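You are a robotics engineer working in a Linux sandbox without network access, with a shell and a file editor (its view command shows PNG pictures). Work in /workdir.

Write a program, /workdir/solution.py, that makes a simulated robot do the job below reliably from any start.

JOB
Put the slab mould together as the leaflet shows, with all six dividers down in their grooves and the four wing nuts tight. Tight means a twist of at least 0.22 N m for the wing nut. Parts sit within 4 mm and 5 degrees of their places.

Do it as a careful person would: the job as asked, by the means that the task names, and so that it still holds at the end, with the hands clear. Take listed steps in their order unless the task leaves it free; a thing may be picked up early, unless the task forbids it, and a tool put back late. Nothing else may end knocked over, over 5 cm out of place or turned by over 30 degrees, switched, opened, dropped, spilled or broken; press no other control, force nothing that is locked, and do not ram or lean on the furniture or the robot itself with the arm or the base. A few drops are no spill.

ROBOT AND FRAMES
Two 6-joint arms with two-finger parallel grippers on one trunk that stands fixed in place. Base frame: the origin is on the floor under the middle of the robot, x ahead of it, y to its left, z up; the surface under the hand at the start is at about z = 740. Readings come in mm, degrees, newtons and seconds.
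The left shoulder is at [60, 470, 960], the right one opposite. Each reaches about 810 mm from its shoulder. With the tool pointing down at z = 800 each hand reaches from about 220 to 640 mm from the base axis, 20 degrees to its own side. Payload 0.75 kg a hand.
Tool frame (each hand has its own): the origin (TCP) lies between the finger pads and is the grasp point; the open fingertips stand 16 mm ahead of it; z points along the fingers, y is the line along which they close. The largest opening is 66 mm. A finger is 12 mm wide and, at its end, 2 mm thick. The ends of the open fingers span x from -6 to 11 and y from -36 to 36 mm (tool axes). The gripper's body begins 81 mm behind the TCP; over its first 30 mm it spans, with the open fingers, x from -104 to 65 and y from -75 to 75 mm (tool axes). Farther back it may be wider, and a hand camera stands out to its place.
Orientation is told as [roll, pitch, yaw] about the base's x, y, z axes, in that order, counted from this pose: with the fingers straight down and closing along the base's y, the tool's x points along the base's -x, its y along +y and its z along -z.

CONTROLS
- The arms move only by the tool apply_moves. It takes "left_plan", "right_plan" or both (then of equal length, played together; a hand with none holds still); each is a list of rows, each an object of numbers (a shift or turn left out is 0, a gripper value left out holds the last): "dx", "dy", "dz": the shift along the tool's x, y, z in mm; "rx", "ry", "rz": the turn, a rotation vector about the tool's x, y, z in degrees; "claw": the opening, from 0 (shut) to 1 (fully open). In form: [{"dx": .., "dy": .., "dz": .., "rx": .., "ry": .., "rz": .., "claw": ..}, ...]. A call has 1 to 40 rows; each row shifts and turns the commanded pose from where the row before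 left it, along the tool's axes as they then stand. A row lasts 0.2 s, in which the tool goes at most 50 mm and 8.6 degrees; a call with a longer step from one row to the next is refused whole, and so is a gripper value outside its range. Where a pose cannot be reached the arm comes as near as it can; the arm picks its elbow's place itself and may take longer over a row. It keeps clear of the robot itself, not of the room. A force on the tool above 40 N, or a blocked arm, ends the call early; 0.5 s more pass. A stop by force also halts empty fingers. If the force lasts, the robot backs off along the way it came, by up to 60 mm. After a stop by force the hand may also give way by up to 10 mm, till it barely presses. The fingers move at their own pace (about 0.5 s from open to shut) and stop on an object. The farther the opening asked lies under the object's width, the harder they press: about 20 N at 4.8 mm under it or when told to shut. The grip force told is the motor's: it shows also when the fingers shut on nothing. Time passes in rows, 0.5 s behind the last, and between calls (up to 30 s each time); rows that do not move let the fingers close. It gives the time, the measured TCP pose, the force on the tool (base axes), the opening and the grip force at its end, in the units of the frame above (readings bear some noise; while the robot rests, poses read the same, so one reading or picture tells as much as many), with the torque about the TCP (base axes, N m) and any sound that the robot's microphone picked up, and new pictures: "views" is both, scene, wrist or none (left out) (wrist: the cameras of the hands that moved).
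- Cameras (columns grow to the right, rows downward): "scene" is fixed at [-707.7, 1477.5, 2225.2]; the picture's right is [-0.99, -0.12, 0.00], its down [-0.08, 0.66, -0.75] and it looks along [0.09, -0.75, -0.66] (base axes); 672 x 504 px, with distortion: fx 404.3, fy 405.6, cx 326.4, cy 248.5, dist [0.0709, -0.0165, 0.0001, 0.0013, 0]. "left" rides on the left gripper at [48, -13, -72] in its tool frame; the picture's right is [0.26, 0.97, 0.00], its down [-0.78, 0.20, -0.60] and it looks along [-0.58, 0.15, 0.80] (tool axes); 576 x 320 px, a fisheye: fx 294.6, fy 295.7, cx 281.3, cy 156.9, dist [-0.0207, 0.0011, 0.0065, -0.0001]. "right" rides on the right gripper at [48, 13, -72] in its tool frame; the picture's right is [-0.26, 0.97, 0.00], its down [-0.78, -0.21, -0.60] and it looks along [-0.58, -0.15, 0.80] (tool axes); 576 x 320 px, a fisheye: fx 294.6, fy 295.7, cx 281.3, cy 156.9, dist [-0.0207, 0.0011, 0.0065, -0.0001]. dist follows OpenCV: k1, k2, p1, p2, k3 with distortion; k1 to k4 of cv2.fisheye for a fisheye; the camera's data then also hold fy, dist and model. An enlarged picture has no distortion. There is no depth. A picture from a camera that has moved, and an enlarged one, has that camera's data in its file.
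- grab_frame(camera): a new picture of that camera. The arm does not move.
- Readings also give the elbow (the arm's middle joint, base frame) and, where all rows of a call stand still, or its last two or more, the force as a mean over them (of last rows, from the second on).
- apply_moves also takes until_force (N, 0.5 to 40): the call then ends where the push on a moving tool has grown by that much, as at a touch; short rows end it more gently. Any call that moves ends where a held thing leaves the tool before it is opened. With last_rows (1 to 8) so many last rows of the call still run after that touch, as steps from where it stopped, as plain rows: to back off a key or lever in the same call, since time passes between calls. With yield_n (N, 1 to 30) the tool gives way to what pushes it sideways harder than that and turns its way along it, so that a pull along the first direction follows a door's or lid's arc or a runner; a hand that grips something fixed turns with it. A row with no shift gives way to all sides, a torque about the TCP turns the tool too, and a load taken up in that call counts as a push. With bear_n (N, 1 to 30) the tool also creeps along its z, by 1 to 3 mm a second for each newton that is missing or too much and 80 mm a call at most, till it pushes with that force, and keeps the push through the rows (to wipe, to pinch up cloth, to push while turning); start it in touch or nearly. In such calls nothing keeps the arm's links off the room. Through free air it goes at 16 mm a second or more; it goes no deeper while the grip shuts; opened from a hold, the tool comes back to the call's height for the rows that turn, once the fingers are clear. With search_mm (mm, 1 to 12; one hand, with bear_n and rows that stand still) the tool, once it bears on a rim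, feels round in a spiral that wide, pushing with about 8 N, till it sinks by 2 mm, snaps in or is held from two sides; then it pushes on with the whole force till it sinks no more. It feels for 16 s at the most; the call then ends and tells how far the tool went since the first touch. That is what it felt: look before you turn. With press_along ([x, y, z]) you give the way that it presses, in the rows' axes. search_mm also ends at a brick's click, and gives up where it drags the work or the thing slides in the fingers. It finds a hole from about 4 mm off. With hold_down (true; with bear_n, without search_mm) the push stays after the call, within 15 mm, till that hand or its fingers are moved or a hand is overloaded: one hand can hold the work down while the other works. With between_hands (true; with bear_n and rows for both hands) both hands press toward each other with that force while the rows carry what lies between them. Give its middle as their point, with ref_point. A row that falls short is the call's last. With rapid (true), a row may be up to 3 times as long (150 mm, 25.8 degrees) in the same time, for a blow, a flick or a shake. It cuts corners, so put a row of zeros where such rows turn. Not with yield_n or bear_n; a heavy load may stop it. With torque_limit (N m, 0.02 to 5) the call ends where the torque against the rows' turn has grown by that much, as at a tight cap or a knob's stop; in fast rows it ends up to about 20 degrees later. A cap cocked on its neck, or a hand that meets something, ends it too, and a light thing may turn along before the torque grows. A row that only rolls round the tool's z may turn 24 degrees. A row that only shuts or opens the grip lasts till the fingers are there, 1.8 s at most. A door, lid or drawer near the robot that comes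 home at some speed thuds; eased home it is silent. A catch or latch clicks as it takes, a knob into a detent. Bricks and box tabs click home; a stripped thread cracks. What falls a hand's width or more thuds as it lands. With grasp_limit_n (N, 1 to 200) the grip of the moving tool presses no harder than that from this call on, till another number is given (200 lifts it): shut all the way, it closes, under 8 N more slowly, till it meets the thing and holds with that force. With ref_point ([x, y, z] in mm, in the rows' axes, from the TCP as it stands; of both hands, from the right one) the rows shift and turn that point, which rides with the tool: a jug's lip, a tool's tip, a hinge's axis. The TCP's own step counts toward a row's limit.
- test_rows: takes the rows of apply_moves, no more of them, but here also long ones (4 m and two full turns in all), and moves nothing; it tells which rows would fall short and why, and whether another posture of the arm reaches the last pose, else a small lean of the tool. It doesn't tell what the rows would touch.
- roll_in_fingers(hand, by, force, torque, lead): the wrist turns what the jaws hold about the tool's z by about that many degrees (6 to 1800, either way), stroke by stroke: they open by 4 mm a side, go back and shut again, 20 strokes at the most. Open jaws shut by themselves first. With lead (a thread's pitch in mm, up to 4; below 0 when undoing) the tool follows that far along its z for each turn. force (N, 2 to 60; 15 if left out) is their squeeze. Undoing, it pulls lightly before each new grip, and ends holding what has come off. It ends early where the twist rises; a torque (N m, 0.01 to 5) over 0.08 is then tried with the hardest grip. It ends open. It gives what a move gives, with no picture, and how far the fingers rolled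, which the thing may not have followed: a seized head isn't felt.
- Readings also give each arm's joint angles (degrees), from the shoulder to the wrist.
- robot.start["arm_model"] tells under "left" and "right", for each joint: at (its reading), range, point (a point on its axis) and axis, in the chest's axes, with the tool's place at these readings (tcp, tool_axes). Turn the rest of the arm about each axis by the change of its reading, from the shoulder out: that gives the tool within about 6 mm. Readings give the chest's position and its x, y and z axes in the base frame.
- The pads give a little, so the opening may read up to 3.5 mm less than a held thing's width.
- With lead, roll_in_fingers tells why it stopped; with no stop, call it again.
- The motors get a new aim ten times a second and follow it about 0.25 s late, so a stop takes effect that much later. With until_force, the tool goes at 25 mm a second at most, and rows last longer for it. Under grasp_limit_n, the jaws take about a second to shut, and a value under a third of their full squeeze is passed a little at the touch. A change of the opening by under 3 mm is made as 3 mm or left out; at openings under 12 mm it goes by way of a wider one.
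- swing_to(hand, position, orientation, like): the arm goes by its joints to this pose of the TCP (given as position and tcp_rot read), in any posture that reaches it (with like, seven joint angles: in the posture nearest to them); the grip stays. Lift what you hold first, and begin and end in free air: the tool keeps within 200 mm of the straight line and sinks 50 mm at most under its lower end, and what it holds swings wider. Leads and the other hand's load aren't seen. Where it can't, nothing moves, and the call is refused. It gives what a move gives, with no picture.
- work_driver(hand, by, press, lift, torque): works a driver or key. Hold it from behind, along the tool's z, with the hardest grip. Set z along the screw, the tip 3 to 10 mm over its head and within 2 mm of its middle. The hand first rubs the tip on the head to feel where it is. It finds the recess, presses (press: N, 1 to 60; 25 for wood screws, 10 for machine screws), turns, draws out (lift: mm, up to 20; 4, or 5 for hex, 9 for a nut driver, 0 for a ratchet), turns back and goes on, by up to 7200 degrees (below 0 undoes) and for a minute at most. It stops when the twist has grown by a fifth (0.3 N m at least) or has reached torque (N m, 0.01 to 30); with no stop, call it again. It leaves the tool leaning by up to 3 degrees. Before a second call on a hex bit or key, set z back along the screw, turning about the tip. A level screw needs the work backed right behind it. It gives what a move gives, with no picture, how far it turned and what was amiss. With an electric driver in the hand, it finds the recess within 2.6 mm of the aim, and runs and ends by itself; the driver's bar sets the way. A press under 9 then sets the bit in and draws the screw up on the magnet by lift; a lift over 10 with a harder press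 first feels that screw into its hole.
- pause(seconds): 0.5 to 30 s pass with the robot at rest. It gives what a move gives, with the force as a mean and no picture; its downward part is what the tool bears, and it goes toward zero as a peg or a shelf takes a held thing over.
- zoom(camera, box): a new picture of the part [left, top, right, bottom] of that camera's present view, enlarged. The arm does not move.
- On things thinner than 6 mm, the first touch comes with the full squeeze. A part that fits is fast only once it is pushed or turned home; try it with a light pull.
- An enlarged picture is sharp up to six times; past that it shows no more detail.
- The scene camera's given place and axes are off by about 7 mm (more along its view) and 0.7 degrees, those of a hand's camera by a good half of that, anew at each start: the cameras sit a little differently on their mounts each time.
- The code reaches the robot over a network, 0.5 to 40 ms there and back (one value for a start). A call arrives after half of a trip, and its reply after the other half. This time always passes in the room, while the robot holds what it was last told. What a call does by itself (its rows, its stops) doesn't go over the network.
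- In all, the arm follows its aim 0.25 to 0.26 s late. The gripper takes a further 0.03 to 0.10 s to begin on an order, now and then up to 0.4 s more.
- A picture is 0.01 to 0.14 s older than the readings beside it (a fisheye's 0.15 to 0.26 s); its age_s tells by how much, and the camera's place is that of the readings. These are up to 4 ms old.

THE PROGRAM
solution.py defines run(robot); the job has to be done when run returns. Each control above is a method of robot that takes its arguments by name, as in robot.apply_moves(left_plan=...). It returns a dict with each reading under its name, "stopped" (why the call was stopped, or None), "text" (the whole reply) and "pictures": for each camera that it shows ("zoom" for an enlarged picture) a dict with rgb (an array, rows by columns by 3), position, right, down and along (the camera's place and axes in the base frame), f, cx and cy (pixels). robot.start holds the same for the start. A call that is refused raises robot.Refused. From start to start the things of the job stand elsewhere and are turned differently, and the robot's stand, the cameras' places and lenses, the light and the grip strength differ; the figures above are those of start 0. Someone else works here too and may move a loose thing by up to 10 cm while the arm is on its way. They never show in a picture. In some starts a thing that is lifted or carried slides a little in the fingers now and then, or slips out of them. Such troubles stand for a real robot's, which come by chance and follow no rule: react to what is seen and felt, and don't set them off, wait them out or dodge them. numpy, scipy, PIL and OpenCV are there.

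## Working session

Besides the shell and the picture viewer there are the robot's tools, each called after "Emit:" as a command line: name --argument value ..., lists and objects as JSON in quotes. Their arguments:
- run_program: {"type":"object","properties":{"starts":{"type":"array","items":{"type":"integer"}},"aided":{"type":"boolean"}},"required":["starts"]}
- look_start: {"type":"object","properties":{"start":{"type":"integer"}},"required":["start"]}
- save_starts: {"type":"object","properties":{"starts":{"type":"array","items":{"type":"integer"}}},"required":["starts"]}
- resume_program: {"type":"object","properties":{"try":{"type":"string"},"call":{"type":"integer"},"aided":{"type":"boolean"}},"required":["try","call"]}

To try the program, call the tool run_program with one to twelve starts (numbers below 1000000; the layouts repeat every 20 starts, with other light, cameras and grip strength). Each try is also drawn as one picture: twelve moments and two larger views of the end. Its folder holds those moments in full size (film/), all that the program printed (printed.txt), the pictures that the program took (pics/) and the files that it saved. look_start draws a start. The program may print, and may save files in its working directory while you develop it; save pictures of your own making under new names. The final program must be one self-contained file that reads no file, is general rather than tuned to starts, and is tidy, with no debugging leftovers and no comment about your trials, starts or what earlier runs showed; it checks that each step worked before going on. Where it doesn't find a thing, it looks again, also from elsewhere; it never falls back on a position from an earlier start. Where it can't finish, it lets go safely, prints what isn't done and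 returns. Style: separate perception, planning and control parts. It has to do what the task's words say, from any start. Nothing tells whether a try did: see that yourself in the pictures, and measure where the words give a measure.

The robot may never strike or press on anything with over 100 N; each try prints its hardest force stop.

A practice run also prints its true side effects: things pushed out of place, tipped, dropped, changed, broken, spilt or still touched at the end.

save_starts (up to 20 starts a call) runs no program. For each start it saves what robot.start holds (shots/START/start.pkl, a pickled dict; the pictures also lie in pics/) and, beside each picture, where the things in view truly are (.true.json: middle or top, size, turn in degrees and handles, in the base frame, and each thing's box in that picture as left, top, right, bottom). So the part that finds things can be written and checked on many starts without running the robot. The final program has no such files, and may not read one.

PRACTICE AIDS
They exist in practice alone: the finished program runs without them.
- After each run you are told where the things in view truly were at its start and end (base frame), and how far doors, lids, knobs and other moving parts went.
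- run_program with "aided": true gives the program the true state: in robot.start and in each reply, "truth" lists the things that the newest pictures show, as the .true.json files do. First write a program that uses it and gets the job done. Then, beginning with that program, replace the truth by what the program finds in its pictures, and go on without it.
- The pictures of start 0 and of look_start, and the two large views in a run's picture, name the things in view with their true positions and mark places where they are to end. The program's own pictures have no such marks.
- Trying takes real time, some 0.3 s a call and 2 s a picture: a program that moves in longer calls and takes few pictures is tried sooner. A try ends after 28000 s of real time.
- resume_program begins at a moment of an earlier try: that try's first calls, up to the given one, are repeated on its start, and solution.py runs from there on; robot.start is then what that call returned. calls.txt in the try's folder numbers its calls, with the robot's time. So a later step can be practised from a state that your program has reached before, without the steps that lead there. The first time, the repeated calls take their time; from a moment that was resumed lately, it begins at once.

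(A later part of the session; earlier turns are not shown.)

```bash
cd /workdir; f=runs/027_start17/trace.txt; grep -v "   fit" $f | awk -F'[# ]' '($2>=940 && $2<=1085)' | cut -c1-200 | awk 'NR<=22 || NR>36'; echo; grep -v "   fit" runs/027_start13/trace.txt | awk -F'[# ]' '($2>=50 && $2<=90)' | cut -c1-200
```

```text
#943 sight h 0.6 turn -86 off [-2.7  2.6 56. ] nut #2 [273.5 -80.3 820.5] tilt 0 yaw -2 roll 0 true-est [ 6.5 -0.7 -0.5] yaw 6.0 tilt 0
#943 down [-0.1 -0.1  0.6] nut #2 [273.5 -80.3 820.5] tilt 0 yaw -2 roll 0 true-est [ 6.5 -0.7 -0.5] yaw 6.0 tilt 0
#943 CHECKPOINT  ['wing nut 3'] t 1424.8
#943 == take left nut #3 hub askew 0 lean 0
#946 sight True nut #3 [328.7 363.2 761.8] tilt 0 yaw 4 roll -0 true-est [ 4.3 -1.2  0.2] yaw 4.0 tilt 0 in tool [ 4.2  0.6 46.2] gap 37.8
#949 sight True nut #3 [328.7 363.1 761.8] tilt 0 yaw 4 roll -0 true-est [ 4.3 -1.1  0.2] yaw 4.0 tilt 0 in tool [ 0.4 -0.7  5.4] gap 37.8
#952 sight True nut #3 [329.1 363.8 792.4] tilt 1 yaw 3 roll -1 true-est [ 3.9 -1.8  0.6] yaw 4.0 tilt 0 in tool [-1.3  0.3  4.7] gap 15.8
#955 sight False nut #3 [453.  199.2 846.8] tilt 1 yaw 121 roll 1 true-est [ 5.   0.8 -3.8] yaw 100.0 tilt 1 in tool [-1.3  0.3  4.7] gap 14.8
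#956 sight True nut #3 [453.3 199.6 844. ] tilt 1 yaw 100 roll 0 true-est [ 4.7  0.4 -1. ] yaw 100.0 tilt 1 in tool [-1.4  0.   7.5] gap 14.8
#956 on stud [-5.  -1.9 24.1] lag [0. 0. 0.]
#959 sight True nut #3 [460.2 204.9 837.4] tilt 1 yaw 117 roll -0 true-est [ 4.8  0.1 -0.4] yaw 117.0 tilt 0 in tool [-1.5  0.1  7.8] gap 14.8
#959 on stud [ 1.7  3.3 17.5] lag [0. 0. 0.]
#960 !! apply_moves: ['left hand out of reach, approached as far as the arm can: row 1 (row 1: joint 6 at its end (1 is at the shoulder); short by 6.0 mm and 2.0 degrees)']
#961 !! apply_moves: ['left hand out of reach, approached as far as the arm can: row 1 (row 1: joint 6 at its end (1 is at the shoulder); short by 9.0 mm and 6.0 degrees)']
#962 !! apply_moves: ['left hand out of reach, approached as far as the arm can: row 1 (row 1: joint 6 at its end (1 is at the shoulder); short by 11.0 mm and 7.0 degrees)']
#963 !! apply_moves: ['left hand out of reach, approached as far as the arm can: row 1 (row 1: joint 6 at its end (1 is at the shoulder); short by 10.0 mm and 7.0 degrees)']
#964 !! apply_moves: ['left hand out of reach, approached as far as the arm can: row 1 (row 1: joint 6 at its end (1 is at the shoulder); short by 10.0 mm and 7.0 degrees)']
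#965 !! apply_moves: ['left hand out of reach, approached as far as the arm can: row 1 (row 1: joint 6 at its end (1 is at the shoulder); short by 10.0 mm and 7.0 degrees)']
#966 !! apply_moves: ['left hand out of reach, approached as far as the arm can: row 1 (row 1: joint 6 at its end (1 is at the shoulder); short by 10.0 mm and 7.0 degrees)']
#967 !! apply_moves: ['left hand out of reach, approached as far as the arm can: row 1 (row 1: joint 6 at its end (1 is at the shoulder); short by 11.0 mm and 7.0 degrees)']
#968 !! apply_moves: ['left hand out of reach, approached as far as the arm can: row 1 (row 1: joint 6 at its end (1 is at the shoulder); short by 10.0 mm and 7.0 degrees)']
#969 !! apply_moves: ['left hand out of reach, approached as far as the arm can: row 1 (row 1: joint 6 at its end (1 is at the shoulder); short by 12.0 mm and 7.0 degrees)']
#984 !! apply_moves: ['left hand out of reach, approached as far as the arm can: row 1 (row 1: joint 6 at its end (1 is at the shoulder); short by 13.0 mm and 6.0 degrees)']
#985 !! apply_moves: ['left hand out of reach, approached as far as the arm can: row 1 (row 1: joint 6 at its end (1 is at the shoulder); short by 13.0 mm and 6.0 degrees)']
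#987 sight True nut #3 [465.1 207.1 836.7] tilt 4 yaw 120 roll -3 true-est [ 4.9  0.9 -0.7] yaw 120.0 tilt 2 in tool [-1.5  0.1  7.7] gap 14.8
#987 on stud [ 6.8  5.2 16.9] lag [0. 0. 0.]
#988 !! apply_moves: ['left hand out of reach, approached as far as the arm can: row 1 (row 1: joint 6 at its end (1 is at the shoulder); short by 21.0 mm and 4.0 degrees)']
#989 !! apply_moves: ['left hand out of reach, approached as far as the arm can: row 1 (row 1: joint 6 at its end (1 is at the shoulder); short by 12.0 mm and 4.0 degrees)']
#991 sight True nut #3 [465.4 208.7 837. ] tilt 3 yaw 120 roll -2 true-est [5.6 0.3 0. ] yaw 120.0 tilt 2 in tool [-1.6  0.2  7.9] gap 14.8
#991 on stud [ 7.3  6.7 17.1] lag [0. 0. 0.]
#992 !! apply_moves: ['left hand out of reach, approached as far as the arm can: row 1 (row 1: joint 6 at its end (1 is at the shoulder); short by 17.0 mm and 6.0 degrees)']
#993 !! apply_moves: ['left hand out of reach, approached as far as the arm can: row 1 (row 1: joint 6 at its end (1 is at the shoulder); short by 14.0 mm and 5.0 degrees)']
#994 !! apply_moves: ['left hand out of reach, approached as far as the arm can: row 1 (row 1: joint 6 at its end (1 is at the shoulder); short by 14.0 mm and 5.0 degrees)']
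#995 !! apply_moves: ['left hand out of reach, approached as far as the arm can: row 1 (row 1: joint 6 at its end (1 is at the shoulder); short by 13.0 mm and 5.0 degrees)']
#996 !! apply_moves: ['left hand out of reach, approached as far as the arm can: row 1 (row 1: joint 6 at its end (1 is at the shoulder); short by 16.0 mm and 6.0 degrees)']
#997 !! apply_moves: ['left hand out of reach, approached as far as the arm can: row 1 (row 1: joint 6 at its end (1 is at the shoulder); short by 15.0 mm and 6.0 degrees)']
#998 !! apply_moves: ['left hand out of reach, approached as far as the arm can: row 1 (row 1: joint 6 at its end (1 is at the shoulder); short by 16.0 mm and 6.0 degrees)']
#999 !! apply_moves: ['left hand out of reach, approached as far as the arm can: row 1 (row 1: joint 6 at its end (1 is at the shoulder); short by 17.0 mm and 6.0 degrees)']
#1000 !! apply_moves: ['left hand out of reach, approached as far as the arm can: row 1 (row 1: joint 6 at its end (1 is at the shoulder); short by 18.0 mm and 6.0 degrees)']
#1001 !! apply_moves: ['left hand out of reach, approached as far as the arm can: row 1 (row 1: joint 6 at its end (1 is at the shoulder); short by 16.0 mm and 6.0 degrees)']
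#1003 sight True nut #3 [468.6 207.1 841.3] tilt 4 yaw 121 roll -3 true-est [ 5.4  0.9 -0.3] yaw 121.0 tilt 3 in tool [-1.6  0.2  7.8] gap 14.8
#1003 on stud [10.8  5.  21.4] lag [0. 0. 0.]
#1004 !! apply_moves: ['left hand out of reach, approached as far as the arm can: row 1 (row 1: joint 6 at its end (1 is at the shoulder); short by 5.0 mm and 4.0 degrees)']
#1005 !! apply_moves: ['left hand out of reach, approached as far as the arm can: row 1 (row 1: joint 6 at its end (1 is at the shoulder); short by 12.0 mm and 4.0 degrees)']
#1007 sight True nut #3 [468.6 207.2 840.8] tilt 4 yaw 121 roll -4 true-est [6.4 0.8 0.2] yaw 121.0 tilt 3 in tool [-1.6  0.2  7.9] gap 14.8
#1007 on stud [10.9  5.  21. ] lag [0. 0. 0.]
#1008 !! apply_moves: ['left hand out of reach, approached as far as the arm can: row 1 (row 1: joint 6 at its end (1 is at the shoulder); short by 13.0 mm and 5.0 degrees)']
#1009 !! apply_moves: ['left hand out of reach, approached as far as the arm can: row 1 (row 1: joint 6 at its end (1 is at the shoulder); short by 13.0 mm and 5.0 degrees)']
#1010 !! apply_moves: ['left hand out of reach, approached as far as the arm can: row 1 (row 1: joint 6 at its end (1 is at the shoulder); short by 13.0 mm and 5.0 degrees)']
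#1011 !! apply_moves: ['left hand out of reach, approached as far as the arm can: row 1 (row 1: joint 6 at its end (1 is at the shoulder); short by 13.0 mm and 5.0 degrees)']
#1012 !! apply_moves: ['left hand out of reach, approached as far as the arm can: row 1 (row 1: joint 6 at its end (1 is at the shoulder); short by 17.0 mm and 6.0 degrees)']
#1013 !! apply_moves: ['left hand out of reach, approached as far as the arm can: row 1 (row 1: joint 6 at its end (1 is at the shoulder); short by 16.0 mm and 6.0 degrees)']
#1014 !! apply_moves: ['left hand out of reach, approached as far as the arm can: row 1 (row 1: joint 6 at its end (1 is at the shoulder); short by 17.0 mm and 6.0 degrees)']
#1015 !! apply_moves: ['left hand out of reach, approached as far as the arm can: row 1 (row 1: joint 6 at its end (1 is at the shoulder); short by 16.0 mm and 6.0 degrees)']
#1016 !! apply_moves: ['left hand out of reach, approached as far as the arm can: row 1 (row 1: joint 6 at its end (1 is at the shoulder); short by 18.0 mm and 6.0 degrees)']
#1017 !! apply_moves: ['left hand out of reach, approached as far as the arm can: row 1 (row 1: joint 6 at its end (1 is at the shoulder); short by 17.0 mm and 6.0 degrees)']
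#1019 sight True nut #3 [469.6 206.6 842.9] tilt 5 yaw 121 roll -4 true-est [6.4 0.4 0.1] yaw 121.0 tilt 4 in tool [-1.6  0.1  7.8] gap 14.8
#1019 on stud [12.   4.4 23.1] lag [0. 0. 0.]
#1020 !! apply_moves: ['left hand out of reach, approached as far as the arm can: row 1 (row 1: joint 6 at its end (1 is at the shoulder); short by 6.0 mm and 4.0 degrees)']
#1021 !! apply_moves: ['left hand out of reach, approached as far as the arm can: row 1 (row 1: joint 6 at its end (1 is at the shoulder); short by 11.0 mm and 4.0 degrees)']
#1023 sight True nut #3 [469.3 206.9 843.1] tilt 5 yaw 121 roll -4 true-est [ 6.7  1.1 -0.1] yaw 122.0 tilt 4 in tool [-1.7  0.2  7.9] gap 14.8
#1023 on stud [11.9  4.6 23.3] lag [0. 0. 0.]
#1024 !! apply_moves: ['left hand out of reach, approached as far as the arm can: row 1 (row 1: joint 6 at its end (1 is at the shoulder); short by 12.0 mm and 5.0 degrees)']
#1025 !! apply_moves: ['left hand out of reach, approached as far as the arm can: row 1 (row 1: joint 6 at its end (1 is at the shoulder); short by 12.0 mm and 5.0 degrees)']
#1026 !! apply_moves: ['left hand out of reach, approached as far as the arm can: row 1 (row 1: joint 6 at its end (1 is at the shoulder); short by 12.0 mm and 5.0 degrees)']
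#1027 !! apply_moves: ['left hand out of reach, approached as far as the arm can: row 1 (row 1: joint 6 at its end (1 is at the shoulder); short by 12.0 mm and 4.0 degrees)']
#1028 !! apply_moves: ['left hand out of reach, approached as far as the arm can: row 1 (row 1: joint 6 at its end (1 is at the shoulder); short by 17.0 mm and 6.0 degrees)']
#1029 !! apply_moves: ['left hand out of reach, approached as far as the arm can: row 1 (row 1: joint 6 at its end (1 is at the shoulder); short by 18.0 mm and 6.0 degrees)']
#1030 !! apply_moves: ['left hand out of reach, approached as far as the arm can: row 1 (row 1: joint 6 at its end (1 is at the shoulder); short by 19.0 mm and 6.0 degrees)']
#1031 !! apply_moves: ['left hand out of reach, approached as far as the arm can: row 1 (row 1: joint 6 at its end (1 is at the shoulder); short by 19.0 mm and 6.0 degrees)']
#1032 !! apply_moves: ['left hand out of reach, approached as far as the arm can: row 1 (row 1: joint 6 at its end (1 is at the shoulder); short by 19.0 mm and 6.0 degrees)']
#1033 !! apply_moves: ['left hand out of reach, approached as far as the arm can: row 1 (row 1: joint 6 at its end (1 is at the shoulder); short by 19.0 mm and 6.0 degrees)']
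#1035 sight True nut #3 [470.1 207.7 843.4] tilt 5 yaw 121 roll -5 true-est [ 5.9  0.3 -0.4] yaw 122.0 tilt 4 in tool [-1.6  0.2  7.8] gap 14.8
#1035 on stud [12.7  5.4 23.6] lag [0. 0. 0.]
#1036 !! apply_moves: ['left hand out of reach, approached as far as the arm can: row 1 (row 1: joint 6 at its end (1 is at the shoulder); short by 5.0 mm and 4.0 degrees)']
#1036 PRINT wing nut 4: the nut #3 does not go onto its stud
#1036 CHECKPOINT trouble ['wing nut 3'] t 1489.5
#1037 !! apply_moves: ['left hand out of reach, approached as far as the arm can: row 1 (row 1: joint 6 at its end (1 is at the shoulder); short by 17.0 mm and 4.0 degrees)']
#1037 set down [388. 321. 750.] tilt 1 lean 0
#1038 !! apply_moves: ['left hand out of reach, approached as far as the arm can: row 1 (row 1: joint 6 at its end (1 is at the shoulder); short by 24.0 mm and 3.0 degrees)']
#1038 PRINT wing nut 4: an arm was stopped on its way
#1038 CHECKPOINT trouble ['wing nut 3'] t 1491.2
#1039 !! apply_moves: ['left hand out of reach, approached as far as the arm can: row 1 (row 1: joint 6 at its end (1 is at the shoulder); short by 20.0 mm and 4.0 degrees)']
#1039 set down [388. 321. 750.] tilt 1 lean 0
#1042 sight True nut #3 [403.2 318.9 811.2] tilt 2 yaw -42 roll 1 true-est [ 4.8  0.1 -1.2] yaw -42.0 tilt 3 in tool [-1.8  0.2  8. ] gap 14.8
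#1050 spot [388. 320. 762.] nut #3 [387.7 319.7 761.9] tilt 0 yaw 133 roll 0 true-est [4.3 0.3 0.1] yaw -46.0 tilt 0
#1050 == take left nut #3 hub askew 0 lean 0
#1053 sight True nut #3 [387.4 320.6 761.9] tilt 0 yaw 133 roll 0 true-est [ 4.6 -0.6  0.1] yaw -46.0 tilt 0 in tool [ 0.1 -2.  54.2] gap 38.7
#1056 sight True nut #3 [387.3 320.4 761.9] tilt 0 yaw 133 roll 0 true-est [ 4.7 -0.4  0.1] yaw -46.0 tilt 0 in tool [ 1.2 -0.1  4.2] gap 38.7
#1062 sight True nut #3 [386.7 321.1 791.5] tilt 1 yaw -47 roll -1 true-est [ 4.3 -0.1  0.5] yaw -47.0 tilt 0 in tool [0.5 0.2 5.6] gap 15.8
#1065 sight True nut #3 [457.1 202.4 851.2] tilt 1 yaw 121 roll 1 true-est [ 5.9  0.6 -0.2] yaw 121.0 tilt 1 in tool [0.6 0.2 5.5] gap 15.8
#1065 on stud [-0.6  1.3 31.3] lag [0. 0. 0.]
#1068 sight True nut #3 [458.6 200.1 837.6] tilt 0 yaw 121 roll -0 true-est [ 6.4  0.9 -0.6] yaw 121.0 tilt 1 in tool [0.5 0.2 5.5] gap 15.8
#1068 on stud [ 1.4 -1.  17.7] lag [0. 0. 0.]
#1075 sight True nut #3 [456.8 201.3 826.6] tilt 1 yaw 122 roll -1 true-est [ 6.2  0.7 -0.6] yaw 122.0 tilt 0 in tool [0.8 0.1 5.4] gap 15.8
#1075 on stud [0.1 0.  6.7] lag [-0.8  0.6  2.4]
#1080 sight h 5.4 turn -86 off [-1.   1.3 23.5] nut #3 [457.4 201.7 825.3] tilt 0 yaw -118 roll -0 true-est [ 4.6  1.3 -0.3] yaw -118.0 tilt 0

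#50 sight True nut #1 [279.2 269.  750.3] tilt 84 yaw 54 roll 19 true-est [ 0.8 -2.  -1.3] yaw 54.0 tilt 84 in tool [-58.3  13.2 115.8] gap 66.0
#53 sight True nut #1 [278.4 269.  749.9] tilt 84 yaw 55 roll 19 true-est [ 1.6 -2.  -0.9] yaw 54.0 tilt 84 in tool [-60.2  16.  113.2] gap 66.0
#53 == take left nut #1 wing askew 90 lean 17
#56 sight True nut #1 [279.6 268.4 750.1] tilt 83 yaw 55 roll 20 true-est [ 0.4 -1.4 -1.1] yaw 54.0 tilt 84 in tool [ 3.8  1.5 59.5] gap 38.1
#62 sight True nut #1 [279.8 268.6 750.2] tilt 84 yaw 54 roll 20 true-est [ 1.2 -1.6 -1.2] yaw 53.0 tilt 84 in tool [15.2  5.2 17.6] gap 38.1
#69 sight True nut #1 [284.1 266.1 780.3] tilt 84 yaw 52 roll 20 true-est [ 0.9 -3.1 -0.3] yaw 51.0 tilt 84 in tool [15.5  0.7 16.6] gap 23.5
#69 set down [327. 302. 760.] tilt 90 lean 32
#72 sight True nut #1 [320.3 286.6 789.3] tilt 89 yaw -22 roll 3 true-est [-1.3  0.4 -0.3] yaw -22.0 tilt 89 in tool [15.4  0.7 16.7] gap 23.5
#81 spot [325. 290. 759.] nut #1 [320.8 289.7 758.4] tilt 90 yaw -10 roll 16 true-est [ 0.2 -0.7 -0.4] yaw -10.0 tilt 90
#81 right_nut True nut #1
#81 CHECKPOINT  ['gathering the nuts'] t 132.0
```

```bash
cd /workdir; f=runs/027_start8/trace.txt; cat $f | awk -F'[# ]' '($2>=60 && $2<=100)' | cut -c1-200
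```

```text
#62    fit base:172/0.92 divider holder:12/1.00 nut #0:11/1.00 nut #3:114/0.89 wall holder:85/1.00 z2 5
#62 sight True nut #3 [341.5 274.4 780.2] tilt 77 yaw 178 roll 1 true-est [ 0.5 -4.4 -0.2] yaw 179.0 tilt 77 in tool [1.  0.3 8.7] gap 39.0
#62 set down [337. 304. 752.] tilt 13 lean 40
#64    fit base:14/0.71 end #0:46/0.50 end #1:72/0.68 nut #1:62/0.89 nut #2:62/0.42 nut #3:76/0.87 side #2:41/0.59 wall holder:60/0.92 z2 17
#65    fit end #1:14/0.86 nut #1:87/0.72 nut #2:117/0.24 nut #3:118/0.92 side #2:91/0.43 wall holder:85/0.99 z2 30
#65 sight True nut #3 [340.9 310.5 796. ] tilt 12 yaw 169 roll 0 true-est [ 1.1 -4.5 -1. ] yaw 169.0 tilt 13 in tool [1.1 0.1 8.5] gap 39.0
#70    fit nut #3:102/0.71 z2 2
#70 spot [339. 306. 765.] nut #3 [337.1 302.1 761.9] tilt 0 yaw 170 roll 0 true-est [ 1.9 -3.1  0.1] yaw 169.0 tilt 0
#70 right_nut True nut #3
#70 CHECKPOINT  ['gathering the nuts'] t 122.8
#73 PRINT placing the base: the wall holder is not where it was
#73 CHECKPOINT trouble ['gathering the nuts'] t 133.3
#76    fit end #0:60/0.53 end #1:72/0.29 side #2:170/0.76 side #3:164/0.75 wall holder:76/1.00 z2 8
#76 found wall holder [460. 381.] 0
#79    fit base:317/0.78 divider holder:21/0.95 end #0:25/0.40 long #0:14/1.00 wall holder:35/0.17 z2 7
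#80    fit base:240/0.80 long #0:20/0.65 nut #3:12/1.00 wall holder:48/1.00 z2 10
#92    fit base:313/0.78 divider holder:35/0.97 end #0:38/0.37 long #0:21/0.90 z2 5
#93    fit base:251/0.72 divider holder:23/1.00 long #0:34/0.62 nut #0:24/0.96 nut #1:25/0.56 nut #3:22/1.00 wall holder:32/1.00 z2 5
#93 hauled to [370.  61.  90.] at [371.  61.] 90.9 {'left': ((139.0, 95.0), np.float64(-84.925515041735), 0), 'right': ((-139.0, 95.0), np.float64(96.94464980334162), 0)}
#93 CHECKPOINT  ['placing the base'] t 166.5
#93 == carry side #2 left [ 0.  0. 31.] faces [-0.07  0.   -1.  ] side #2 [459.6 395.1 775. ] yaw 0 pitch -0 roll -1 tilt 1 true-est [ 0.4 -5.1 -0. ] yaw 0.0 tilt 0
#95    fit base:21/1.00 end #0:60/0.93 end #1:48/0.58 side #2:112/0.96 side #3:162/0.78 wall holder:10/0.60 z2 12
#100    fit end #0:20/0.85 end #1:45/0.76 side #2:191/0.73 side #3:113/0.73 z2 4
```

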